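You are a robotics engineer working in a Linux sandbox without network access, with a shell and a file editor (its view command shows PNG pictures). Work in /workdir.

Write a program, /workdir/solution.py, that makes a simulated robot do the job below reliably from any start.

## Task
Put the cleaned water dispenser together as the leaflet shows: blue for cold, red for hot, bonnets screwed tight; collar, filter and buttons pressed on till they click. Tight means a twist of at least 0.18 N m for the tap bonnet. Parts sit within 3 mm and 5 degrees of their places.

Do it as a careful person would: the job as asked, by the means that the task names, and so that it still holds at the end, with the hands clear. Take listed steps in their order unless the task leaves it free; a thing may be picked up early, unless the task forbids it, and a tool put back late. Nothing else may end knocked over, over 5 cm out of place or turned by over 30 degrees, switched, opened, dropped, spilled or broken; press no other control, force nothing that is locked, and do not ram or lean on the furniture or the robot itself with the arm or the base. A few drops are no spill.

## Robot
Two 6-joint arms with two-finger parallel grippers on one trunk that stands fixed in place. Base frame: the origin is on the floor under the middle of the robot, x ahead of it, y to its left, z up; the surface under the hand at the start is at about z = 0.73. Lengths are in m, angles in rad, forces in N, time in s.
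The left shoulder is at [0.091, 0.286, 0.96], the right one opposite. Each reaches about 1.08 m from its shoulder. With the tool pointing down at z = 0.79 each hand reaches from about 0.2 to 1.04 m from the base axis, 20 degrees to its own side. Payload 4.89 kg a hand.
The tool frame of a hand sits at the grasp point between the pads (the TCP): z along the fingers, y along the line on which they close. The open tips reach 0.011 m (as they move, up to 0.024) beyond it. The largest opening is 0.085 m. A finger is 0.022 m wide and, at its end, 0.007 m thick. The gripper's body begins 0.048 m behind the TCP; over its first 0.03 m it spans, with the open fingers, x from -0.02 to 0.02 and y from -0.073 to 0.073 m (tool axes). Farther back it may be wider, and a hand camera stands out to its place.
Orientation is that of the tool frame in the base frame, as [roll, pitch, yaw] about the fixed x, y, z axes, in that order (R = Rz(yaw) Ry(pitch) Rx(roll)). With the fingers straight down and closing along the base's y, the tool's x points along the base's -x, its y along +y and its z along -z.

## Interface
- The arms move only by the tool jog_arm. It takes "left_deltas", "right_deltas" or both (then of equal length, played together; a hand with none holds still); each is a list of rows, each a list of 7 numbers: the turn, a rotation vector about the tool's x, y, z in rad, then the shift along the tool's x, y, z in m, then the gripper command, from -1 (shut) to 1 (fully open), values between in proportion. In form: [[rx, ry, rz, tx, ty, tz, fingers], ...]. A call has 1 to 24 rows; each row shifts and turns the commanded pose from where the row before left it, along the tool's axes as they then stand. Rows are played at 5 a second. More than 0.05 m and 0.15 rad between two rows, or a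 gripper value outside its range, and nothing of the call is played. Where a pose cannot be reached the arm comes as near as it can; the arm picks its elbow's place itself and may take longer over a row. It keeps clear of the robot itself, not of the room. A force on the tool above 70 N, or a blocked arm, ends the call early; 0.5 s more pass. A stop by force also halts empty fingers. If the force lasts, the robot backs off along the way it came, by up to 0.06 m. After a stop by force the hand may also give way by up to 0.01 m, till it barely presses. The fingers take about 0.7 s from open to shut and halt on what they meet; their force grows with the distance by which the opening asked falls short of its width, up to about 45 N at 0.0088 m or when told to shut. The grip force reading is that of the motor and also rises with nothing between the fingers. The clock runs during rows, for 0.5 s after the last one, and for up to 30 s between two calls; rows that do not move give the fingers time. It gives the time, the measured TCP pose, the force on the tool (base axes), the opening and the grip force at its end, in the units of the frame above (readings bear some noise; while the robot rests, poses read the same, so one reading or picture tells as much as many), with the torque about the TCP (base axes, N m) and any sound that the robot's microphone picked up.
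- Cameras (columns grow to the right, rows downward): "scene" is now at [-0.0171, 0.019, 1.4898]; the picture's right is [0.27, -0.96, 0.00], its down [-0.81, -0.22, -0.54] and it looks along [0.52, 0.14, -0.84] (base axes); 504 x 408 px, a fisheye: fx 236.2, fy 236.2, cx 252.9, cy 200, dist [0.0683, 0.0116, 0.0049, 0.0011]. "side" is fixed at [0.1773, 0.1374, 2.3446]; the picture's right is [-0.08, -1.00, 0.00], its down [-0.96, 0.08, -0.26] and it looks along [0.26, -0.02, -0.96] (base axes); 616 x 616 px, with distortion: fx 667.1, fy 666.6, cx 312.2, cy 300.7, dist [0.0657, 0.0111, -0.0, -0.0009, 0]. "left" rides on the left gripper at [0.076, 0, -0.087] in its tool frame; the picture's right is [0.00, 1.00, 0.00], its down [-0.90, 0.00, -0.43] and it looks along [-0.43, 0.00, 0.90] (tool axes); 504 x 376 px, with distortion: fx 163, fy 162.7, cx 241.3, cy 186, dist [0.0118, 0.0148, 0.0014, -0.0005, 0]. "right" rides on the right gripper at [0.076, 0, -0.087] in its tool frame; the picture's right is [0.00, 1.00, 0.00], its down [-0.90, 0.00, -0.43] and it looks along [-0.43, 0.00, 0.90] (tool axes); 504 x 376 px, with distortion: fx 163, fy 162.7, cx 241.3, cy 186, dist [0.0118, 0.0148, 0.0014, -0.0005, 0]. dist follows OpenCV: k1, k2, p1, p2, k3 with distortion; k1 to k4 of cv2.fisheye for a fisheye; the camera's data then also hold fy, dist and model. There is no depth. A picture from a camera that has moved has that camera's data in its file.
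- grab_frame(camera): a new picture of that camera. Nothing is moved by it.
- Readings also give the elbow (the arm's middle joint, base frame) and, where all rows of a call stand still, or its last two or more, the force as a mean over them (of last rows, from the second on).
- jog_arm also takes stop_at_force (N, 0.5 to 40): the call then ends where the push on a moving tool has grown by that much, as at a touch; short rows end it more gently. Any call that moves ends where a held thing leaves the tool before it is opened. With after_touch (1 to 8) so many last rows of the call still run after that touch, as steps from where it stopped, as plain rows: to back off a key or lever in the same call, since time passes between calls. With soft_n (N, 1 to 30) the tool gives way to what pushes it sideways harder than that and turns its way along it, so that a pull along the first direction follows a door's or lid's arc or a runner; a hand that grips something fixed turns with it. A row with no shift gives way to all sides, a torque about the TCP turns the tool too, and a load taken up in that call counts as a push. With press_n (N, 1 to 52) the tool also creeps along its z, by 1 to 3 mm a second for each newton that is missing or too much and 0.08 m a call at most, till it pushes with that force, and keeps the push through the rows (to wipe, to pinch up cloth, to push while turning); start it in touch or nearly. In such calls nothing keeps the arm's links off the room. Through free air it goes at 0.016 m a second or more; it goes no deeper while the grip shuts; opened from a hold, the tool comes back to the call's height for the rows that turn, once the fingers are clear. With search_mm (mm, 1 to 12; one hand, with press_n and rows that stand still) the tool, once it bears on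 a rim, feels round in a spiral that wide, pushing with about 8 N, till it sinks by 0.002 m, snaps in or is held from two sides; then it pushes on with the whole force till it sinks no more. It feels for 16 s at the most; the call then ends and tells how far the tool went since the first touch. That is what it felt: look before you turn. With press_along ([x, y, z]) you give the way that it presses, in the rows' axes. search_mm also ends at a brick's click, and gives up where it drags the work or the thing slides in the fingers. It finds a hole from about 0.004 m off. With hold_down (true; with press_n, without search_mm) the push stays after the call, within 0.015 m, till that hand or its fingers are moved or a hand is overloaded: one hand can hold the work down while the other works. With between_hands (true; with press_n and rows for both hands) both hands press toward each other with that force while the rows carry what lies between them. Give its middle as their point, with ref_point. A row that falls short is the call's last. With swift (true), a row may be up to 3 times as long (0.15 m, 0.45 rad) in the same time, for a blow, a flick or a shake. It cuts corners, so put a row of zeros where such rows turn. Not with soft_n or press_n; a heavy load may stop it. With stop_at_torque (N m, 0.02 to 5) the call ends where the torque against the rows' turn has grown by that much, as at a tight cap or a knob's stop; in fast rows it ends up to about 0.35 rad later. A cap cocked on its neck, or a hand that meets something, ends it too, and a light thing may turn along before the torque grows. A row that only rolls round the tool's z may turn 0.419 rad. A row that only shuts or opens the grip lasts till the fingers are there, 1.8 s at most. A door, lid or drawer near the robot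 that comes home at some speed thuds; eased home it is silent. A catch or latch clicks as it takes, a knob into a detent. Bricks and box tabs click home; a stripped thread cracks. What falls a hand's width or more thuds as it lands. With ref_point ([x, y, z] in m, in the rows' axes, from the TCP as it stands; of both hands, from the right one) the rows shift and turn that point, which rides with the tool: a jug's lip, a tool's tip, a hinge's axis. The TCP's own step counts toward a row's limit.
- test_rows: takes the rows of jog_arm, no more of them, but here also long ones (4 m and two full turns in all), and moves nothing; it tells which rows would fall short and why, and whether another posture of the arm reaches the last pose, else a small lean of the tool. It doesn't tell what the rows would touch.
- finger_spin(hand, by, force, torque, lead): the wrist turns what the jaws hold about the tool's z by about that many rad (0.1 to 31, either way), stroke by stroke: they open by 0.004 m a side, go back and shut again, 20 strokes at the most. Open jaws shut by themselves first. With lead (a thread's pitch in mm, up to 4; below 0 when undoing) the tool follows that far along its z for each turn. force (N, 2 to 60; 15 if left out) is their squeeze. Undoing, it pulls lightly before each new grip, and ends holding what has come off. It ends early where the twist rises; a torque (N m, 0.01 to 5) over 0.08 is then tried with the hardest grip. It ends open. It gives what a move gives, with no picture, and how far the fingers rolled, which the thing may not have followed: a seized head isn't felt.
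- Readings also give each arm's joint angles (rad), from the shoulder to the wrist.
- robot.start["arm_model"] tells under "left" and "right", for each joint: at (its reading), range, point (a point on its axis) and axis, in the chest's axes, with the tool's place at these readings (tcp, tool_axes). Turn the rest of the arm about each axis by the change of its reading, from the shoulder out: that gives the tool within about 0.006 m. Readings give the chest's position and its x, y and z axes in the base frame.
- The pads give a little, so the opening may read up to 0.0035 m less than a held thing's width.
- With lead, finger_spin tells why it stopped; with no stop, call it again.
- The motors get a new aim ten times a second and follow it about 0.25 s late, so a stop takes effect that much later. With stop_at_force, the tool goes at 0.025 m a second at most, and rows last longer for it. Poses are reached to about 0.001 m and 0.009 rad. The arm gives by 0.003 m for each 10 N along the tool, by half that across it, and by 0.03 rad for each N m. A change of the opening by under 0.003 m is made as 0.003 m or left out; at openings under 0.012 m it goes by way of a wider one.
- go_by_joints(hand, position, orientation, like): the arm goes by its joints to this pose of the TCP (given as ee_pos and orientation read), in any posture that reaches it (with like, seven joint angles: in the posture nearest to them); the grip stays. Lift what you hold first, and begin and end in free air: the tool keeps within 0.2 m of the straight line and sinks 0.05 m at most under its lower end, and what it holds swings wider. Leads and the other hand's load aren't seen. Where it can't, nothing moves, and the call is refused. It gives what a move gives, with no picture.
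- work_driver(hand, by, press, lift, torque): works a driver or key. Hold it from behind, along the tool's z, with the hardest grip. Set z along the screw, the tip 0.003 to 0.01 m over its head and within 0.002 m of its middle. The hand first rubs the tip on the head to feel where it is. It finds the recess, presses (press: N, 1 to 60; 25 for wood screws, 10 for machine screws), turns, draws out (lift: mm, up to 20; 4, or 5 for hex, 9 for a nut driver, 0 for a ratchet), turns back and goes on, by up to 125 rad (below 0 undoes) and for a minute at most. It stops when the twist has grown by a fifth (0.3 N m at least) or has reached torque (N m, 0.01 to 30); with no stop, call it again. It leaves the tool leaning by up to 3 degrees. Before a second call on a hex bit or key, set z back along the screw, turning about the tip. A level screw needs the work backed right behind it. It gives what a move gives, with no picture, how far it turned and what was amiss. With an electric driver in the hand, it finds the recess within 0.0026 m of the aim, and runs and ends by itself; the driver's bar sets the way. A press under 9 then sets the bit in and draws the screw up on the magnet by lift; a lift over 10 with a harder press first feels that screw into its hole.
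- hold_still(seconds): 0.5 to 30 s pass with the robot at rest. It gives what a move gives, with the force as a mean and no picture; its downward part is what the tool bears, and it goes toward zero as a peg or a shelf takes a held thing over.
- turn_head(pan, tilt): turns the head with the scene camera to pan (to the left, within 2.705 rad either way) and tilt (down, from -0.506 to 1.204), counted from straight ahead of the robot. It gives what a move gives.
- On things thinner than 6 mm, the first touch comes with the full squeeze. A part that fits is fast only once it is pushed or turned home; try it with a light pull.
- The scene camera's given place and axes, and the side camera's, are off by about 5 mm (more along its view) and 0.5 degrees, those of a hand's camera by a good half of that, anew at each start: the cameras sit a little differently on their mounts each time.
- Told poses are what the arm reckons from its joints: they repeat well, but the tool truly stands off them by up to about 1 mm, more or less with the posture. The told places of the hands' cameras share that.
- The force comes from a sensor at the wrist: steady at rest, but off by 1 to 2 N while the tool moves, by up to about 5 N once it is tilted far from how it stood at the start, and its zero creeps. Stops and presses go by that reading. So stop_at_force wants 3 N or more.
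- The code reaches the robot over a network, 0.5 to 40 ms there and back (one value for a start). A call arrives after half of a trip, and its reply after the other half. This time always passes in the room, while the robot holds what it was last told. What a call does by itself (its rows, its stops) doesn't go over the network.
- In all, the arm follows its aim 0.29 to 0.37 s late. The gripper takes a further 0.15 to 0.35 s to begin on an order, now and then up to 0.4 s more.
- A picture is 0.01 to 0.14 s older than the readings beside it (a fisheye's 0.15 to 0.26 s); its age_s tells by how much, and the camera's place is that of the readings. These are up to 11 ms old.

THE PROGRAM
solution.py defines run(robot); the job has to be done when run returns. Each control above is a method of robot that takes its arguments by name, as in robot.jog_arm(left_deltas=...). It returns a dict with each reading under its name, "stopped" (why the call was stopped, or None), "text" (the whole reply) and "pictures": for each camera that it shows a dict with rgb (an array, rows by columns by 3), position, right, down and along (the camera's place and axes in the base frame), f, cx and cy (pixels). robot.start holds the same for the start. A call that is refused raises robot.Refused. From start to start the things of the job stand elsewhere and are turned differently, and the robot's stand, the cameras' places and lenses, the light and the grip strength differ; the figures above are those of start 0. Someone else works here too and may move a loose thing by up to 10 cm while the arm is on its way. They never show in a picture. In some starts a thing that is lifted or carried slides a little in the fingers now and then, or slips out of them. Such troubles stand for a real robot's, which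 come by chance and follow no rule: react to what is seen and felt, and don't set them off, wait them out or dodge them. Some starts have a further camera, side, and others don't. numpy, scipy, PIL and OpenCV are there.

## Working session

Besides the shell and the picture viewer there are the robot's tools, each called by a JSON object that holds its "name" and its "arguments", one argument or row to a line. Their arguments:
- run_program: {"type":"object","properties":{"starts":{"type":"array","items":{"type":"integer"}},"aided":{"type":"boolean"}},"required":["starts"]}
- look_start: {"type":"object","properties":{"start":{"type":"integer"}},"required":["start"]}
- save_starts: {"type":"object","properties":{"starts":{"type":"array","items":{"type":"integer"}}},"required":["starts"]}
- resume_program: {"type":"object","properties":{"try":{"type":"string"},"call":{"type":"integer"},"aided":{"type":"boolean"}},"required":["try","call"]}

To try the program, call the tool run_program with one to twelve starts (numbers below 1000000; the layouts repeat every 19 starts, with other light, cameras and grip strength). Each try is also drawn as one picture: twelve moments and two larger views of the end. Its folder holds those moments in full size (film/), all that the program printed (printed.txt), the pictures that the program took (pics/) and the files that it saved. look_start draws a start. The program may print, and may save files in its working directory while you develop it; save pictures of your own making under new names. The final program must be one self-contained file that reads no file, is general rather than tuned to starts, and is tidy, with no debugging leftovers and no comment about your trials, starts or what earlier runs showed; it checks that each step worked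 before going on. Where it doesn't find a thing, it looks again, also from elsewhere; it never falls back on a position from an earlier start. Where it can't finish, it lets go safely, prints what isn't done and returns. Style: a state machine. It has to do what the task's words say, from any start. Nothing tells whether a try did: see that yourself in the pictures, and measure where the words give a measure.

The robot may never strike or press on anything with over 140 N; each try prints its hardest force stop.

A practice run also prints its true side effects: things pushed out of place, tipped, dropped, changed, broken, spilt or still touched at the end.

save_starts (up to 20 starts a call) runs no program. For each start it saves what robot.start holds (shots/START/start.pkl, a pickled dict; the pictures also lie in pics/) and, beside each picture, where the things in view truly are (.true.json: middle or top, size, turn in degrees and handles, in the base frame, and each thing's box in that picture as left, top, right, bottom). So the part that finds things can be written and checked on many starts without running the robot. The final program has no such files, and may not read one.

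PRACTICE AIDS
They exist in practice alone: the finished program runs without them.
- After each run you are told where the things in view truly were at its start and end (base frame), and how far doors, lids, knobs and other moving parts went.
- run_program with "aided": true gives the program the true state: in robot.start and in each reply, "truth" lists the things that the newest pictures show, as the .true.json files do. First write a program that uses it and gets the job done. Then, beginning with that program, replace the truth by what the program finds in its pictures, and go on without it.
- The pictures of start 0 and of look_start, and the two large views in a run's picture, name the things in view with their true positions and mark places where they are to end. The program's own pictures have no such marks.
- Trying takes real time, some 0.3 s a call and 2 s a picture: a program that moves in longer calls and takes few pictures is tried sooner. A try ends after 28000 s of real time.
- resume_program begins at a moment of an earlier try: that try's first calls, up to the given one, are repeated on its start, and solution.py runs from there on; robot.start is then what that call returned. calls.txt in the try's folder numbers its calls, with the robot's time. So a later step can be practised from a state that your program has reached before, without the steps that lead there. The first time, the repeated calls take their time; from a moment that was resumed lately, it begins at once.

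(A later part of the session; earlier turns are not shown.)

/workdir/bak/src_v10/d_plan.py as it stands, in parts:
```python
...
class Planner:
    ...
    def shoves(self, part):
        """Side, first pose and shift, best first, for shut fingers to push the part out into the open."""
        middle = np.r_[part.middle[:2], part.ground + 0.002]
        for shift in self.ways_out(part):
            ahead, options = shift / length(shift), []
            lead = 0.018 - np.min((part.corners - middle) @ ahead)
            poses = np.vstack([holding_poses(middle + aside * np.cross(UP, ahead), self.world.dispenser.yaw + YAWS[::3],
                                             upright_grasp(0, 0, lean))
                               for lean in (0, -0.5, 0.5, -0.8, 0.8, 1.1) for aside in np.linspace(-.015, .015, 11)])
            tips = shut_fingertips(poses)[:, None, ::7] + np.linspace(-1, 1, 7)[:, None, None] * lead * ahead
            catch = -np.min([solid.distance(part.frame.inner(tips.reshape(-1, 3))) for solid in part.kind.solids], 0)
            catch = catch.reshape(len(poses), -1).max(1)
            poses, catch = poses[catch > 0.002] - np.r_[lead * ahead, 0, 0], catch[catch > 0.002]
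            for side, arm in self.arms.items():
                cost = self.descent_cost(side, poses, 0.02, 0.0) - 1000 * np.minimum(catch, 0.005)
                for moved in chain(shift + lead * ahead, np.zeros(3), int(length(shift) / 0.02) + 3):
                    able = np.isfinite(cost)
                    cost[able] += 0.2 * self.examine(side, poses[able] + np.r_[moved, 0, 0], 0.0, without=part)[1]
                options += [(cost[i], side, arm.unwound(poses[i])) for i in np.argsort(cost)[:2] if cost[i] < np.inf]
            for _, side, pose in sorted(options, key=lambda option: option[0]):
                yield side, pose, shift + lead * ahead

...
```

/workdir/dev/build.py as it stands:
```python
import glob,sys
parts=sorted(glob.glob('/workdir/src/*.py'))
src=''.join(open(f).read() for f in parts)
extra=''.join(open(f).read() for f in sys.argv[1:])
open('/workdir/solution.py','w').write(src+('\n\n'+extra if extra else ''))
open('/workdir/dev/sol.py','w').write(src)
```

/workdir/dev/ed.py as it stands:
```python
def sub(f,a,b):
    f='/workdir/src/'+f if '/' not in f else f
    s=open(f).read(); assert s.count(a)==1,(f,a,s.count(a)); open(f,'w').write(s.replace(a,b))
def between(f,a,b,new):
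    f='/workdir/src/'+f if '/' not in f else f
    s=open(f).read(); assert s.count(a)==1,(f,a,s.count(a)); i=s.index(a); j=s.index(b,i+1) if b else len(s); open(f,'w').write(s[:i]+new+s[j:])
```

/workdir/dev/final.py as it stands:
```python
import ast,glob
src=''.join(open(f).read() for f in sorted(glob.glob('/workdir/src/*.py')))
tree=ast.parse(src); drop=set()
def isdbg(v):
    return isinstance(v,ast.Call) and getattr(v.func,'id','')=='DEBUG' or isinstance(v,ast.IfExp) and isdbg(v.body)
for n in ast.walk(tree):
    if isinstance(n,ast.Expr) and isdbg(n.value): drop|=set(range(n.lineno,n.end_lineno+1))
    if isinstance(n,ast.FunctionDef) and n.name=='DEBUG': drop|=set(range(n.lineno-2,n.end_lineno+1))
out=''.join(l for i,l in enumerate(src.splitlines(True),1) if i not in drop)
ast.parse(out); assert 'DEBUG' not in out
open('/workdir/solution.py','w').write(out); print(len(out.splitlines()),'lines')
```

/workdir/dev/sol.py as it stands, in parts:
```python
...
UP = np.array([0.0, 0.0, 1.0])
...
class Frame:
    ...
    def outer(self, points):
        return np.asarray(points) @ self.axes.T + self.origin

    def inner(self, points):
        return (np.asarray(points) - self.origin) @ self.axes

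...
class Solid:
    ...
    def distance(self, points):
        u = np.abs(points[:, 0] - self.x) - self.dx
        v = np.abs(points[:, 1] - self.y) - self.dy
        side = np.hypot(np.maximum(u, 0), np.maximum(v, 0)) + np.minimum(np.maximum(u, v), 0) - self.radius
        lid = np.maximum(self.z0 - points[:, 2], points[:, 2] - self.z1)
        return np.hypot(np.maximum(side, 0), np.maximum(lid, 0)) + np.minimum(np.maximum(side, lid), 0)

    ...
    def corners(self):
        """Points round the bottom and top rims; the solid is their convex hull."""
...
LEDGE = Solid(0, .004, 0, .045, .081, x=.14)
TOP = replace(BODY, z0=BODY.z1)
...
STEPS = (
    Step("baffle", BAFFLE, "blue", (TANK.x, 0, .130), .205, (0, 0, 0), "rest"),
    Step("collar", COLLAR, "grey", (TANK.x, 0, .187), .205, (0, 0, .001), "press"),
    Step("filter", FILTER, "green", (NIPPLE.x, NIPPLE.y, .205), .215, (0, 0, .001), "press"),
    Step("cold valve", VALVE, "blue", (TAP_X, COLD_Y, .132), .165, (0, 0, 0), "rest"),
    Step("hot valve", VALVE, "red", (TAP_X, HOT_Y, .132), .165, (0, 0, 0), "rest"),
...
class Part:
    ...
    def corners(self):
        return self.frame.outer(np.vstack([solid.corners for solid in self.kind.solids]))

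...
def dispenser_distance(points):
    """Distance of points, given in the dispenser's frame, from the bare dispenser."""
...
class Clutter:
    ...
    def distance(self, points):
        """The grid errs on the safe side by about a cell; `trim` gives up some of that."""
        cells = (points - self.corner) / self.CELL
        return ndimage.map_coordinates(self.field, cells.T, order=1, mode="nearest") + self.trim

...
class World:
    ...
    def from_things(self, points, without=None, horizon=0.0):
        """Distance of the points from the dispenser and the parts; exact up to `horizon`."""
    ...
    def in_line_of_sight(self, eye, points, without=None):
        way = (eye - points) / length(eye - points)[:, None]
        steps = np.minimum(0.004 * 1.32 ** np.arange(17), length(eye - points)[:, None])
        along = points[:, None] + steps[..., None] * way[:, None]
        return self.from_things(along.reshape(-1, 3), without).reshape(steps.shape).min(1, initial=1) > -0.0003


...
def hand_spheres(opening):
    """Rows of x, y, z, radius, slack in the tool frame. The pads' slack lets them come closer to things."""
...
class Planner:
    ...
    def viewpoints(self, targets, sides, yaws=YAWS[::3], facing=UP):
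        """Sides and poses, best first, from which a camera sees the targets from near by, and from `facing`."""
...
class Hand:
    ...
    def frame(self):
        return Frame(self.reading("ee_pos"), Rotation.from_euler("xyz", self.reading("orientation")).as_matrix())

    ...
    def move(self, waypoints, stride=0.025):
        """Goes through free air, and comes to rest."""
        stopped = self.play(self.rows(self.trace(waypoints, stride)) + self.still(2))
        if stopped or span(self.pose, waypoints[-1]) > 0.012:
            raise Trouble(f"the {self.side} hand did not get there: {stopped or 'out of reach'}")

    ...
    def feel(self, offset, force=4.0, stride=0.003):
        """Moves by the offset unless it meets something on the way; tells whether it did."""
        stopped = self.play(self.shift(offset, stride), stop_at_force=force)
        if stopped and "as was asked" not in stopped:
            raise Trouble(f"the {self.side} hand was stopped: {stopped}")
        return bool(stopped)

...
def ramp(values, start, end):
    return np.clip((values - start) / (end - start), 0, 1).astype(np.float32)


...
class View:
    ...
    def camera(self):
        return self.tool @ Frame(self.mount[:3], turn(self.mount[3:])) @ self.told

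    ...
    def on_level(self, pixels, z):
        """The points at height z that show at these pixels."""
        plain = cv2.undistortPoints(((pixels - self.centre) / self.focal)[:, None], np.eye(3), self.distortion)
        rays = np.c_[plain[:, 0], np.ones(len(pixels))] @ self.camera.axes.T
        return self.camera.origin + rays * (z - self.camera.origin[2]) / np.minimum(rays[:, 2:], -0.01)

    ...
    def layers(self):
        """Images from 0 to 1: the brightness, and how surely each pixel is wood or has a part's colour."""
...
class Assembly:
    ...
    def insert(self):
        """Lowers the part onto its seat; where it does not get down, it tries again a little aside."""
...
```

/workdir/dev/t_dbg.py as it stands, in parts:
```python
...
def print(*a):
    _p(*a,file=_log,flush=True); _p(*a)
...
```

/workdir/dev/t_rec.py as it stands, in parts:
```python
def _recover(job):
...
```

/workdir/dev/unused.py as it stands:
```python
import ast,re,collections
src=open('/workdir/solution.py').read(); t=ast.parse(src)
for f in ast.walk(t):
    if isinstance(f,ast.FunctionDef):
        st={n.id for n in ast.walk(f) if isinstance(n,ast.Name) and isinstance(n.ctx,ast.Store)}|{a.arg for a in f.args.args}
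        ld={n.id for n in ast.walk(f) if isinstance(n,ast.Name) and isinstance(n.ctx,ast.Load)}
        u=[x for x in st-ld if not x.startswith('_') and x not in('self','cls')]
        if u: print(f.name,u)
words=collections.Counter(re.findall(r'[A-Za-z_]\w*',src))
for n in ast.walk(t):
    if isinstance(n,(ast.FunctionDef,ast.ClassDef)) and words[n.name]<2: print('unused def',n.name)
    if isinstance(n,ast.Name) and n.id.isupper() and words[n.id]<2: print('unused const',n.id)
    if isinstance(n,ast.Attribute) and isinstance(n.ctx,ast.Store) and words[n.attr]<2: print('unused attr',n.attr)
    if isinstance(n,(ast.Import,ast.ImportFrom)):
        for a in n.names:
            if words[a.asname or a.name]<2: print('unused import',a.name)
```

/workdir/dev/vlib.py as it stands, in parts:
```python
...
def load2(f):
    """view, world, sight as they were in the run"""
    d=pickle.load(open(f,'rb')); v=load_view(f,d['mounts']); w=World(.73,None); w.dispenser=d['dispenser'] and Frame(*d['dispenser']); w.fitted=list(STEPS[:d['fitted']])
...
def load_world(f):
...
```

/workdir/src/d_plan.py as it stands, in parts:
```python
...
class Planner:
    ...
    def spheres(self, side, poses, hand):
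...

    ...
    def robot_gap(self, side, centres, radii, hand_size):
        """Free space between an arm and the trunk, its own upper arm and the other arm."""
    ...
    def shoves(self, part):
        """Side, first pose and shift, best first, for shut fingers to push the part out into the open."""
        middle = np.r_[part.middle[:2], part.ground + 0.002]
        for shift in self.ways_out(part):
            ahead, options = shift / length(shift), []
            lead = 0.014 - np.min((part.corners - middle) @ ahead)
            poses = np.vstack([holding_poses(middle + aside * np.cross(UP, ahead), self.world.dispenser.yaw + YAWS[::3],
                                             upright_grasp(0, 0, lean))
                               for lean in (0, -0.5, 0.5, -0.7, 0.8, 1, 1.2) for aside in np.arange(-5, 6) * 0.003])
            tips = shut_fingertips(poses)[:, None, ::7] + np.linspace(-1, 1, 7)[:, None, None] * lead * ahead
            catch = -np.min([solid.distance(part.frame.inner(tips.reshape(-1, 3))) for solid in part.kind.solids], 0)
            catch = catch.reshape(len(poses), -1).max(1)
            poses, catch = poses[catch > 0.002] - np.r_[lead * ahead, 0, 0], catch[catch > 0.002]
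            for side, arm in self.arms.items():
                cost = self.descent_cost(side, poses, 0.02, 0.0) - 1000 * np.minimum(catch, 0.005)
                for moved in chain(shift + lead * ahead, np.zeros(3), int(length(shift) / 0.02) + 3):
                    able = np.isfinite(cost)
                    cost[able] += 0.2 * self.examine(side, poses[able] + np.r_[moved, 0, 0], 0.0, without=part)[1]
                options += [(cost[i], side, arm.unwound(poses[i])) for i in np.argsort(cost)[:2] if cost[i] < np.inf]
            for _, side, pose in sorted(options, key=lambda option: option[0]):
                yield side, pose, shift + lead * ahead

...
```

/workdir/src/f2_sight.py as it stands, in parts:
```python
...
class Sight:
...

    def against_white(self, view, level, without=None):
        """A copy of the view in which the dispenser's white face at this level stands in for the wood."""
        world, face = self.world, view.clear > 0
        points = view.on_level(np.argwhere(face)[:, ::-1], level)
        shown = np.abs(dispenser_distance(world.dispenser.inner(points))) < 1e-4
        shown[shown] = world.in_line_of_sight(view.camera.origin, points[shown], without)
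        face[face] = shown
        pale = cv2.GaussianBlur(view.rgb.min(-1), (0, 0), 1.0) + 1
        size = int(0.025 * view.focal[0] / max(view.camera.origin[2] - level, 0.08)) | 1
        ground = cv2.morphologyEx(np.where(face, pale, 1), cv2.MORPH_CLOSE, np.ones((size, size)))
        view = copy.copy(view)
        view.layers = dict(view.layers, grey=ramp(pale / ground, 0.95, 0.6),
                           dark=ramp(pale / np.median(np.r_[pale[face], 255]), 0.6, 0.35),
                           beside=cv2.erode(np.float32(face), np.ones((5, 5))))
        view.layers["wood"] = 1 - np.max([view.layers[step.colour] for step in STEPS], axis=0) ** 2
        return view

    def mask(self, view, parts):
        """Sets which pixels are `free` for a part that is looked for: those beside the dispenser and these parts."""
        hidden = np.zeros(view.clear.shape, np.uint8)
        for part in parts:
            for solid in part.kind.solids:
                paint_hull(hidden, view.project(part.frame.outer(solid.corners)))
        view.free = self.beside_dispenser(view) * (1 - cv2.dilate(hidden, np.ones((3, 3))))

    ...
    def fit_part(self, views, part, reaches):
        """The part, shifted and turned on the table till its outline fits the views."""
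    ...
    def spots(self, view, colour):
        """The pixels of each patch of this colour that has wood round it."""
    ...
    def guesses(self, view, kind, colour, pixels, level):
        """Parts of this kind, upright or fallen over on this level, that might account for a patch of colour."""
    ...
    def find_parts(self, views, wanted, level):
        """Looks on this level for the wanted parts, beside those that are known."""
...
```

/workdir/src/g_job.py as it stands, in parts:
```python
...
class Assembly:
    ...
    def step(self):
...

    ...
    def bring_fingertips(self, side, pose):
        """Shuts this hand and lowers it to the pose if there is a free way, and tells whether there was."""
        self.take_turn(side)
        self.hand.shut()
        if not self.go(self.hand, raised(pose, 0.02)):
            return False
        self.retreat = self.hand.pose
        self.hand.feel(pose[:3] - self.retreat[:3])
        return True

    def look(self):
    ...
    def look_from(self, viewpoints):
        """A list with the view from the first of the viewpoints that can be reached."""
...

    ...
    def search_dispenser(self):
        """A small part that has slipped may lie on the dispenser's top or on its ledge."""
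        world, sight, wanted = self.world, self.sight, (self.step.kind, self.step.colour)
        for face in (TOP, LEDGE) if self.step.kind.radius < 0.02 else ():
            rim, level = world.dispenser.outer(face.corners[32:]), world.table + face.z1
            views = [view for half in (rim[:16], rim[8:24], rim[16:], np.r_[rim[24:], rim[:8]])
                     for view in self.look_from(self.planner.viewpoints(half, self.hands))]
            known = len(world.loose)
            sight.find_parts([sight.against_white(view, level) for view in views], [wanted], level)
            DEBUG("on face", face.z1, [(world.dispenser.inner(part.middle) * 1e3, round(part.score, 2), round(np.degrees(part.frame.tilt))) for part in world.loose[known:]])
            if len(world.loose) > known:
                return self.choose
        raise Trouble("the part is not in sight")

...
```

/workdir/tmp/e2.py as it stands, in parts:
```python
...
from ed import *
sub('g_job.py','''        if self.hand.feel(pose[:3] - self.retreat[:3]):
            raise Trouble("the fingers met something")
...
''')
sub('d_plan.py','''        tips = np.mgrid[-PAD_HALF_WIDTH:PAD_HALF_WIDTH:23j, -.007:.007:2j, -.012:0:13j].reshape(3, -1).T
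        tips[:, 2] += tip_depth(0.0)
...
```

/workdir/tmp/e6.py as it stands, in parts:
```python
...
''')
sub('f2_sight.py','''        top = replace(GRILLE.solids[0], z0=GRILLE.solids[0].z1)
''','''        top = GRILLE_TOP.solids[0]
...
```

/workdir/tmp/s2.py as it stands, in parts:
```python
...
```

```bash
cd /workdir; cat > tmp/e.py <<'E'
import sys; sys.path.insert(0,'dev')
from ed import *
sub('d_plan.py','''for lean in (0, -0.5, 0.5, -0.7, 0.8, 1, 1.2) for aside in np.arange(-5, 6) * 0.003])''','''for lean in (0, -0.5, 0.5, -0.8, 0.8, 1.1) for aside in np.linspace(-.015, .015, 11)])''')
sub('d_plan.py','''lead = 0.014 - np.min''','''lead = 0.018 - np.min''')
E
python tmp/e.py; python dev/build.py; grep -B3 -A3 "shove right" logs/046_start154.txt | cut -c1-150 | head -40; cat > tmp/s.py <<'E'
import sys; sys.path.insert(0,'/workdir/dev')
from vlib import *
for n in (130,178,322):
    w,P,d=load_world(f'/workdir/runs/046_start154/world_{n}_recover.pk'); D=w.dispenser
    pose=d['poses']['right']; print(n,pose,D.inner(pose[:3])*1e3,np.degrees(D.yaw))
    for at in ((143.1,-64.5,50.8),(143.1,-64.5,30.8),(140,-66.5,50.8),(140,-66.5,30.8)):
        p=pose.copy(); p[:3]=D.outer(np.array(at)*1e-3); hand=hand_spheres(0.0)
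        j,c,r=P.spheres('right',p[None],hand); g=w.from_things(c[0],horizon=.1)-r; k=np.argsort(g)[:3]
        print('   ',at,'gaps',g[k]*1e3,k-(len(r)-len(hand)),len(hand),'robot',P.robot_gap('right',c,r,len(hand))*1e3,'ease',j['ease'])
E
python tmp/s.py; awk '$2>1075 && $2<1095' runs/046_start154/calls.txt
```

```text
   coils 0.17
   on face 0.205 []
   on face 0.004 [(array([168.1, -55. ,  11. ]), np.float64(0.2), 90)]
   shove right [90.  45.8] [143.1 -64.5  30.8] [85.1  0.   0. ]
   in shove call 310 pic 130 at t 1090 D [224.2 -66.8  51.8] w 0.0 ['heard: snap']
   dispenser [1. 0. 0.] -0.02 1791 0.84
SEARCHED t 1202 views 16 parts 6 D err [-0.9  0.   0. ] ['pan 0.92', 'but 0.89', 'gri 0.88', 'but 0.88', 'bon 0.78', 'bon 0.73'] {'left': array([ 0.7,
--
SEARCHED t 1399 views 16 parts 6 D err [-0.8 -0.   0. ] ['but 0.87', 'pan 0.86', 'gri 0.83', 'but 0.82', 'bon 0.79', 'bon 0.77'] {'left': array([ 0.7,
   on face 0.205 []
   on face 0.004 [(array([173.4, -54.9,  11. ]), np.float64(0.21), 90)]
   shove right [-90.  -45.8] [140.  -66.5  30.8] [77.9 45.   0. ]
   in shove call 414 pic 178 at t 1509 D [143.2 -68.9  52.5] w 0.0 ['heard: snap']
   dispenser [ 0.1 -0.   0. ] 0.04 1254 0.85
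SEARCHED t 1628 views 16 parts 6 D err [-0.7 -0.   0. ] ['pan 0.88', 'but 0.85', 'but 0.83', 'gri 0.83', 'bon 0.79', 'bon 0.77'] {'left': array([ 0.7,
   on face 0.205 []
   on face 0.004 [(array([173.4, -55.7,  11. ]), np.float64(0.22), 90)]
   shove right [-89.9 -45.8] [140.1 -67.2  30.8] [77.8 44.9  0. ]
   in shove call 473 pic 202 at t 1745 D [214.4 -28.7  51.3] w 0.0 ['heard: snap']
   dispenser [-0.1  0.1  0. ] 0.04 1256 0.87
SEARCHED t 1865 views 16 parts 6 D err [-0.9  0.1  0. ] ['pan 0.88', 'but 0.85', 'gri 0.85', 'bon 0.81', 'but 0.81', 'bon 0.76'] {'left': array([ 0.7,
--
SEARCHED t 2632 views 16 parts 6 D err [-0.9  0.1  0. ] ['pan 0.91', 'but 0.86', 'gri 0.85', 'but 0.85', 'bon 0.81', 'bon 0.74'] {'left': array([ 0.7,
   on face 0.205 []
   on face 0.004 [(array([173.7, -54.5,  11. ]), np.float64(0.21), 90)]
   shove right [90.1 45.8] [149.1 -67.1  30.8] [74.6  0.   0. ]
   in shove call 715 pic 322 at t 2743 D [156.  -69.6  33.7] w 0.0 ['heard: snap']
   dispenser [-0.1  0.   0. ] -0.01 1681 0.82
SEARCHED t 2857 views 16 parts 6 D err [-1.1  0.1  0. ] ['pan 0.91', 'but 0.85', 'gri 0.85', 'but 0.85', 'bon 0.78', 'bon 0.70'] {'left': array([ 0.7,
130 [0.29 0.07 0.78 1.6  0.81] [224.19 -66.77  51.8 ] -179.97571179981944
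    (143.1, -64.5, 50.8) gaps [5.41 5.88 6.5 ] [72 76 68] 122 robot [84.] ease [0.35]
    (143.1, -64.5, 30.8) gaps [2.14 2.14 2.14] [4 5 1] 122 robot [84.] ease [0.35]
    (140, -66.5, 50.8) gaps [4.81 5.07 6.13] [72 68 76] 122 robot [84.] ease [0.35]
    (140, -66.5, 30.8) gaps [2.14 2.14 2.14] [4 5 1] 122 robot [84.] ease [0.35]
178 [ 0.37  0.07  0.78 -1.55 -0.81] [143.15 -68.94  52.5 ] -179.97081209312586
    (143.1, -64.5, 50.8) gaps [4.72 5.07 5.95] [71 75 67] 122 robot [84.] ease [0.33]
    (143.1, -64.5, 30.8) gaps [2.1 2.1 2.1] [7 6 3] 122 robot [84.] ease [0.33]
    (140, -66.5, 50.8) gaps [4.09 4.48 5.32] [71 67 75] 122 robot [84.] ease [0.34]
    (140, -66.5, 30.8) gaps [2.1 2.1 2.1] [7 6 3] 122 robot [84.] ease [0.34]
322 [0.36 0.07 0.76 1.57 0.79] [155.97 -69.57  33.7 ] -179.94588678651152
    (143.1, -64.5, 50.8) gaps [3.48 3.57 5.01] [72 76 68] 122 robot [84.] ease [0.36]
    (143.1, -64.5, 30.8) gaps [1.97 1.97 1.97] [4 5 1] 122 robot [84.] ease [0.36]
    (140, -66.5, 50.8) gaps [2.78 3.45 3.81] [72 68 76] 122 robot [84.] ease [0.36]
    (140, -66.5, 30.8) gaps [1.97 1.97 1.97] [4 5 1] 122 robot [84.] ease [0.36]
558 1078.3 s jog_arm
559 1080.2 s jog_arm
560 1081.4 s jog_arm
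561 1086.9 s jog_arm
562 1088.6 s jog_arm
563 1089.7 s jog_arm
564 1091.3 s jog_arm
565 1092.8 s jog_arm
566 1092.9 s test_rows
```

```bash
cd /workdir; cat > tmp/e.py <<'E'
import sys; sys.path.insert(0,'dev')
from ed import *
between('f2_sight.py','    def against_white(','    def mask(','''    def against_white(self, view, level, without=None):
        """A copy of the view in which the dispenser's white face at this level stands in for the wood."""
        world, near = self.world, view.clear > 0
        face = min((TOP, LEDGE), key=lambda face: abs(world.table + face.z1 - level))
        points = view.on_level(np.argwhere(near)[:, ::-1], level + 0.006)
        shown = face.distance(world.dispenser.inner(points)) < 0.025
        shown[shown] = world.in_line_of_sight(view.camera.origin, points[shown], without)
        near[near] = shown
        pale = cv2.GaussianBlur(view.rgb.min(-1), (0, 0), 1.0) + 1
        size = int(0.025 * view.focal[0] / max(view.camera.origin[2] - level, 0.08)) | 1
        ground = cv2.morphologyEx(np.where(near, pale, 1), cv2.MORPH_CLOSE, np.ones((size, size)))
        darker = (1 - view.layers["wood"]) * ramp(pale / ground, 0.95, 0.65)
        dark = view.layers["dark"] * ramp(pale / np.quantile(np.r_[pale[near], 255], 0.75), 0.6, 0.35)
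        view = copy.copy(view)
        view.layers = dict(view.layers, grey=darker, dark=dark, beside=cv2.erode(np.float32(near), np.ones((3, 3))))
        view.layers["wood"] = 1 - np.max([view.layers[step.colour] for step in STEPS], axis=0) ** 2
        return view

''')
between('g_job.py','''        for face in (TOP, LEDGE) if''','''            known = len''','''        for face, facing in ((TOP, UP), (LEDGE, (0.7, 0, 0.7))) if self.step.kind.radius < 0.02 else ():
            rim, level = world.dispenser.outer(face.corners[32:]) + 0.01 * UP, world.table + face.z1
            facing = world.dispenser.axes @ facing
            views = [view for corner in np.split(rim, 4)
                     for view in self.look_from(self.planner.viewpoints(corner, self.hands, facing=facing))]
''')
sub('g_job.py','''        """Shuts this hand and lowers it to the pose if there is a free way, and tells whether there was."""''','''        """Shuts this hand and lowers it to the pose, and tells whether it got there."""''')
sub('g_job.py','''        self.hand.feel(pose[:3] - self.retreat[:3])
        return True
''','''        if self.hand.feel(pose[:3] - self.retreat[:3]) and self.hand.pose[2] > pose[2] + 0.01:
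            self.hand.move([self.retreat], 0.01)
            return False
        return True
''')
E
python tmp/e.py; python dev/build.py; cat > tmp/s.py <<'E'
import sys; sys.path.insert(0,'/workdir/dev')
from vlib import *
ims=[]
for d in sorted(glob.glob('/workdir/runs/046_*')):
    fs=sorted(glob.glob(d+'/*_search_dispenser_*.pkl')); groups=[]
    for f in fs:
        n=int(os.path.basename(f)[:3])
        if groups and n==groups[-1][-1][0]+1: groups[-1].append((n,f))
        else: groups.append([(n,f)])
    seen=collections.Counter() if 0 else {}
    for g in groups:
        L=[load2(f) for n,f in g]; v,w,S=L[-1]; st=v.step
        seen[st.label]=seen.get(st.label,0)+1
        if seen[st.label]>2: continue
        out=[]
        for face,ls in ((TOP,L[:4]),(LEDGE,L[4:])):
            k=len(w.loose); S.find_parts([S.against_white(l[0],.73+face.z1) for l in ls],[(st.kind,st.colour)],.73+face.z1)
            out+=[(np.round(w.dispenser.inner(p.middle)*1e3),round(float(p.score),2),round(np.degrees(p.frame.tilt)),round(np.degrees(p.frame.yaw))) for p in w.loose[k:]]; del w.loose[k:]
        T=[(np.round(w.dispenser.inner(t['centre'])*1e3),t['tilt']) for l in L for t in l[0].truth if t['name'].split()[-1]==st.kind.name and dispenser_distance(w.dispenser.inner([t['centre']]))[0]<.03 and not .13<t['centre'][2]-.73<.2]
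        print(os.path.basename(d),g[0][0],st.label,out,'TRUE',T[-1:],flush=True)
E
python tmp/s.py; timeout 400 python tmp/s2.py | grep -v "\[\]"
```

```text
046_start152 92 hot valve [] TRUE []
046_start152 147 cold spring [(array([171., -42.,  11.]), 0.3, 90, 85)] TRUE [(array([171., -42.,  11.]), 90)]
046_start152 205 cold button [(array([143., -49.,  12.]), 0.29, 0, 107)] TRUE [(array([144., -50.,  12.]), 0)]
046_start152 229 cold button [(array([143., -49.,  12.]), 0.28, 0, 121)] TRUE [(array([143., -51.,  12.]), 0)]
046_start154 97 hot spring [] TRUE [(array([176., -55.,  11.]), 90)]
046_start154 123 hot spring [] TRUE [(array([176., -55.,  11.]), 90)]
046_start155 84 hot spring [(array([-71.,  51., 217.]), 0.34, 0, 109)] TRUE [(array([-71.,  52., 217.]), 0)]
046_start155 117 cold bonnet [(array([-67., -84., 215.]), 0.59, 0, 103)] TRUE [(array([-66., -84., 215.]), 0)]
046_start155 150 hot bonnet [(array([-63., -70., 215.]), 0.64, 0, 105)] TRUE [(array([-63., -71., 215.]), 0)]
046_start155 183 cold button [(array([ 52., -52., 213.]), 0.62, 0, 56)] TRUE [(array([ 52., -53., 213.]), 0)]
046_start160 70 hot valve [] TRUE [(array([169., -59.,  17.]), 81)]
046_start160 96 hot valve [] TRUE [(array([169., -59.,  17.]), 81)]
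046_start162 126 hot spring [(array([ 67., -66., 212.]), 0.39, 90, -145)] TRUE [(array([ 67., -66., 212.]), 90)]
046_start162 162 cold bonnet [(array([ 67., -78., 215.]), 0.8, 0, 71)] TRUE [(array([ 66., -77., 215.]), 0)]
046_start162 202 cold button [(array([-52.,  78., 213.]), 0.64, 0, 109)] TRUE [(array([-52.,  77., 213.]), 0)]
046_start162 235 hot button [(array([-57.,  86., 213.]), 0.74, 0, -164)] TRUE [(array([-57.,  85., 213.]), 0)]
046_start168 64 cold valve [(array([139.,  40.,  11.]), 0.38, 97, 124)] TRUE [(array([138.,  42.,  11.]), 97)]
046_start168 94 cold valve [(array([138.,  43.,  11.]), 0.42, 97, 124)] TRUE [(array([138.,  44.,  11.]), 97)]
026_start153 4 [(0.205, 'spring', 'grey', array([-95., -86., 212.]), 0.27)]
026_start154 4 [(0.205, 'spring', 'grey', array([-98., -81., 212.]), 0.25)]
026_start155 4 [(0.205, 'spring', 'grey', array([-121.,   27.,  212.]), 0.23)]
026_start159 4 [(0.205, 'spring', 'grey', array([ 44., 106., 212.]), 0.21), (0.004, 'spring', 'grey', array([166.,  75.,  16.]), 0.21)]
026_start163 4 [(0.205, 'spring', 'grey', array([-90., -97., 212.]), 0.24)]
027_start164 4 [(0.205, 'spring', 'grey', array([ 75., 102., 212.]), 0.23)]
027_start172 4 [(0.205, 'spring', 'grey', array([-93., -88., 212.]), 0.23)]
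027_start173 4 [(0.205, 'spring', 'grey', array([-97., -82., 212.]), 0.42)]
027_start174 4 [(0.205, 'spring', 'grey', array([-99., -20., 212.]), 0.77)]
038_start118 1 [(0.205, 'spring', 'grey', array([117.,  -7., 217.]), 0.43)]
040_start202 4 [(0.205, 'spring', 'grey', array([ 78.,  97., 217.]), 0.24)]
045_start203 1 [(0.004, 'spring', 'grey', array([141.,   7.,  16.]), 0.21)]
046_start160 1 [(0.205, 'spring', 'grey', array([ -47., -111.,  212.]), 0.34)]
046_start162 4 [(0.205, 'spring', 'grey', array([ -53., -112.,  212.]), 0.35)]
046_start168 1 [(0.205, 'spring', 'grey', array([ -59., -105.,  212.]), 0.45)]
```

```bash
cd /workdir; cat > tmp/e.py <<'E'
import sys; sys.path.insert(0,'dev')
from ed import *
between('f2_sight.py','    def against_white(','    def mask(','''    def against_white(self, view, level, without=None):
        """A copy of the view in which the dispenser's white face at this level stands in for the wood."""
        world, face = self.world, view.clear > 0
        points = view.on_level(np.argwhere(face)[:, ::-1], level)
        shown = np.abs(dispenser_distance(world.dispenser.inner(points))) < 1e-4
        shown[shown] = world.in_line_of_sight(view.camera.origin, points[shown], without)
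        face[face] = shown
        pale = cv2.GaussianBlur(view.rgb.min(-1), (0, 0), 1.0) + 1
        size = int(0.025 * view.focal[0] / max(view.camera.origin[2] - level, 0.08)) | 1
        ground = cv2.morphologyEx(np.where(face, pale, 1), cv2.MORPH_CLOSE, np.ones((size, size)))
        view = copy.copy(view)
        view.layers = dict(view.layers, grey=ramp(pale / ground, 0.95, 0.6),
                           dark=ramp(pale / np.median(np.r_[pale[face], 255]), 0.6, 0.35),
                           beside=cv2.erode(np.float32(face), np.ones((5, 5))))
        view.layers["wood"] = 1 - np.max([view.layers[step.colour] for step in STEPS], axis=0) ** 2
        return view

''')
E
python tmp/e.py; python dev/build.py; cat > tmp/s3.py <<'E'
import sys; sys.path.insert(0,'/workdir/dev')
from vlib import *
for f in ('046_start160/076','046_start160/077','046_start154/103','046_start154/104'):
    v,w,S=load2(glob.glob(f'/workdir/runs/{f}_*.pkl')[0]); st=v.step; u=S.against_white(v,.734); S.mask(u,w.loose)
    for px in S.spots(u,st.colour):
        print(f,len(px),[(np.round(w.dispenser.inner(g.middle)*1e3),round(np.degrees(g.frame.tilt)),round(g.score,2),round(S.fit_part([u],g,(4,3,2)).score,2)) for g in S.guesses(u,st.kind,st.colour,px,.734)])
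    print(f, 'layer max',[ (k,round(float(np.median(u.layers[k][u.layers['beside']>0])),2)) for k in ('wood','blue','grey','dark','red')])
E
python tmp/s3.py
```

```text
046_start160/076 345 [(array([169., -52.,  11.]), 97, np.float64(0.46), np.float64(0.31))]
046_start160/076 layer max [('wood', 0.91), ('blue', 0.3), ('grey', 0.0), ('dark', 0.0), ('red', 0.0)]
046_start160/077 198 [(array([169., -51.,  11.]), 97, np.float64(0.42), np.float64(0.3))]
046_start160/077 layer max [('wood', 0.9), ('blue', 0.31), ('grey', 0.0), ('dark', 0.0), ('red', 0.0)]
046_start154/103 161 [(array([173., -57.,  11.]), 90, np.float64(0.35), np.float64(0.21))]
046_start154/103 layer max [('wood', 0.92), ('blue', 0.29), ('grey', 0.0), ('dark', 0.0), ('red', 0.0)]
046_start154/104 59 [(array([170., -53.,  16.]), 0, np.float64(0.21), np.float64(0.13)), (array([170., -54.,  11.]), 90, np.float64(0.26), np.float64(0.16))]
046_start154/104 39 [(array([179., -53.,  16.]), 0, np.float64(-0.03), np.float64(0.07)), (array([179., -54.,  11.]), 90, np.float64(0.19), np.float64(0.12))]
046_start154/104 layer max [('wood', 0.91), ('blue', 0.3), ('grey', 0.0), ('dark', 0.0), ('red', 0.0)]
```

```bash
cd /workdir; rm -rf runs/046_start15[45]/*_survey_* ; python dev/final.py; python dev/unused.py; awk 'length>120' solution.py; grep -c DEBUG solution.py; wc -l solution.py; cp solution.py bak/final_v4.py; cp -r src bak/src_v11
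```

```text
2169 lines
unused def __matmul__
0
2169 solution.py
```

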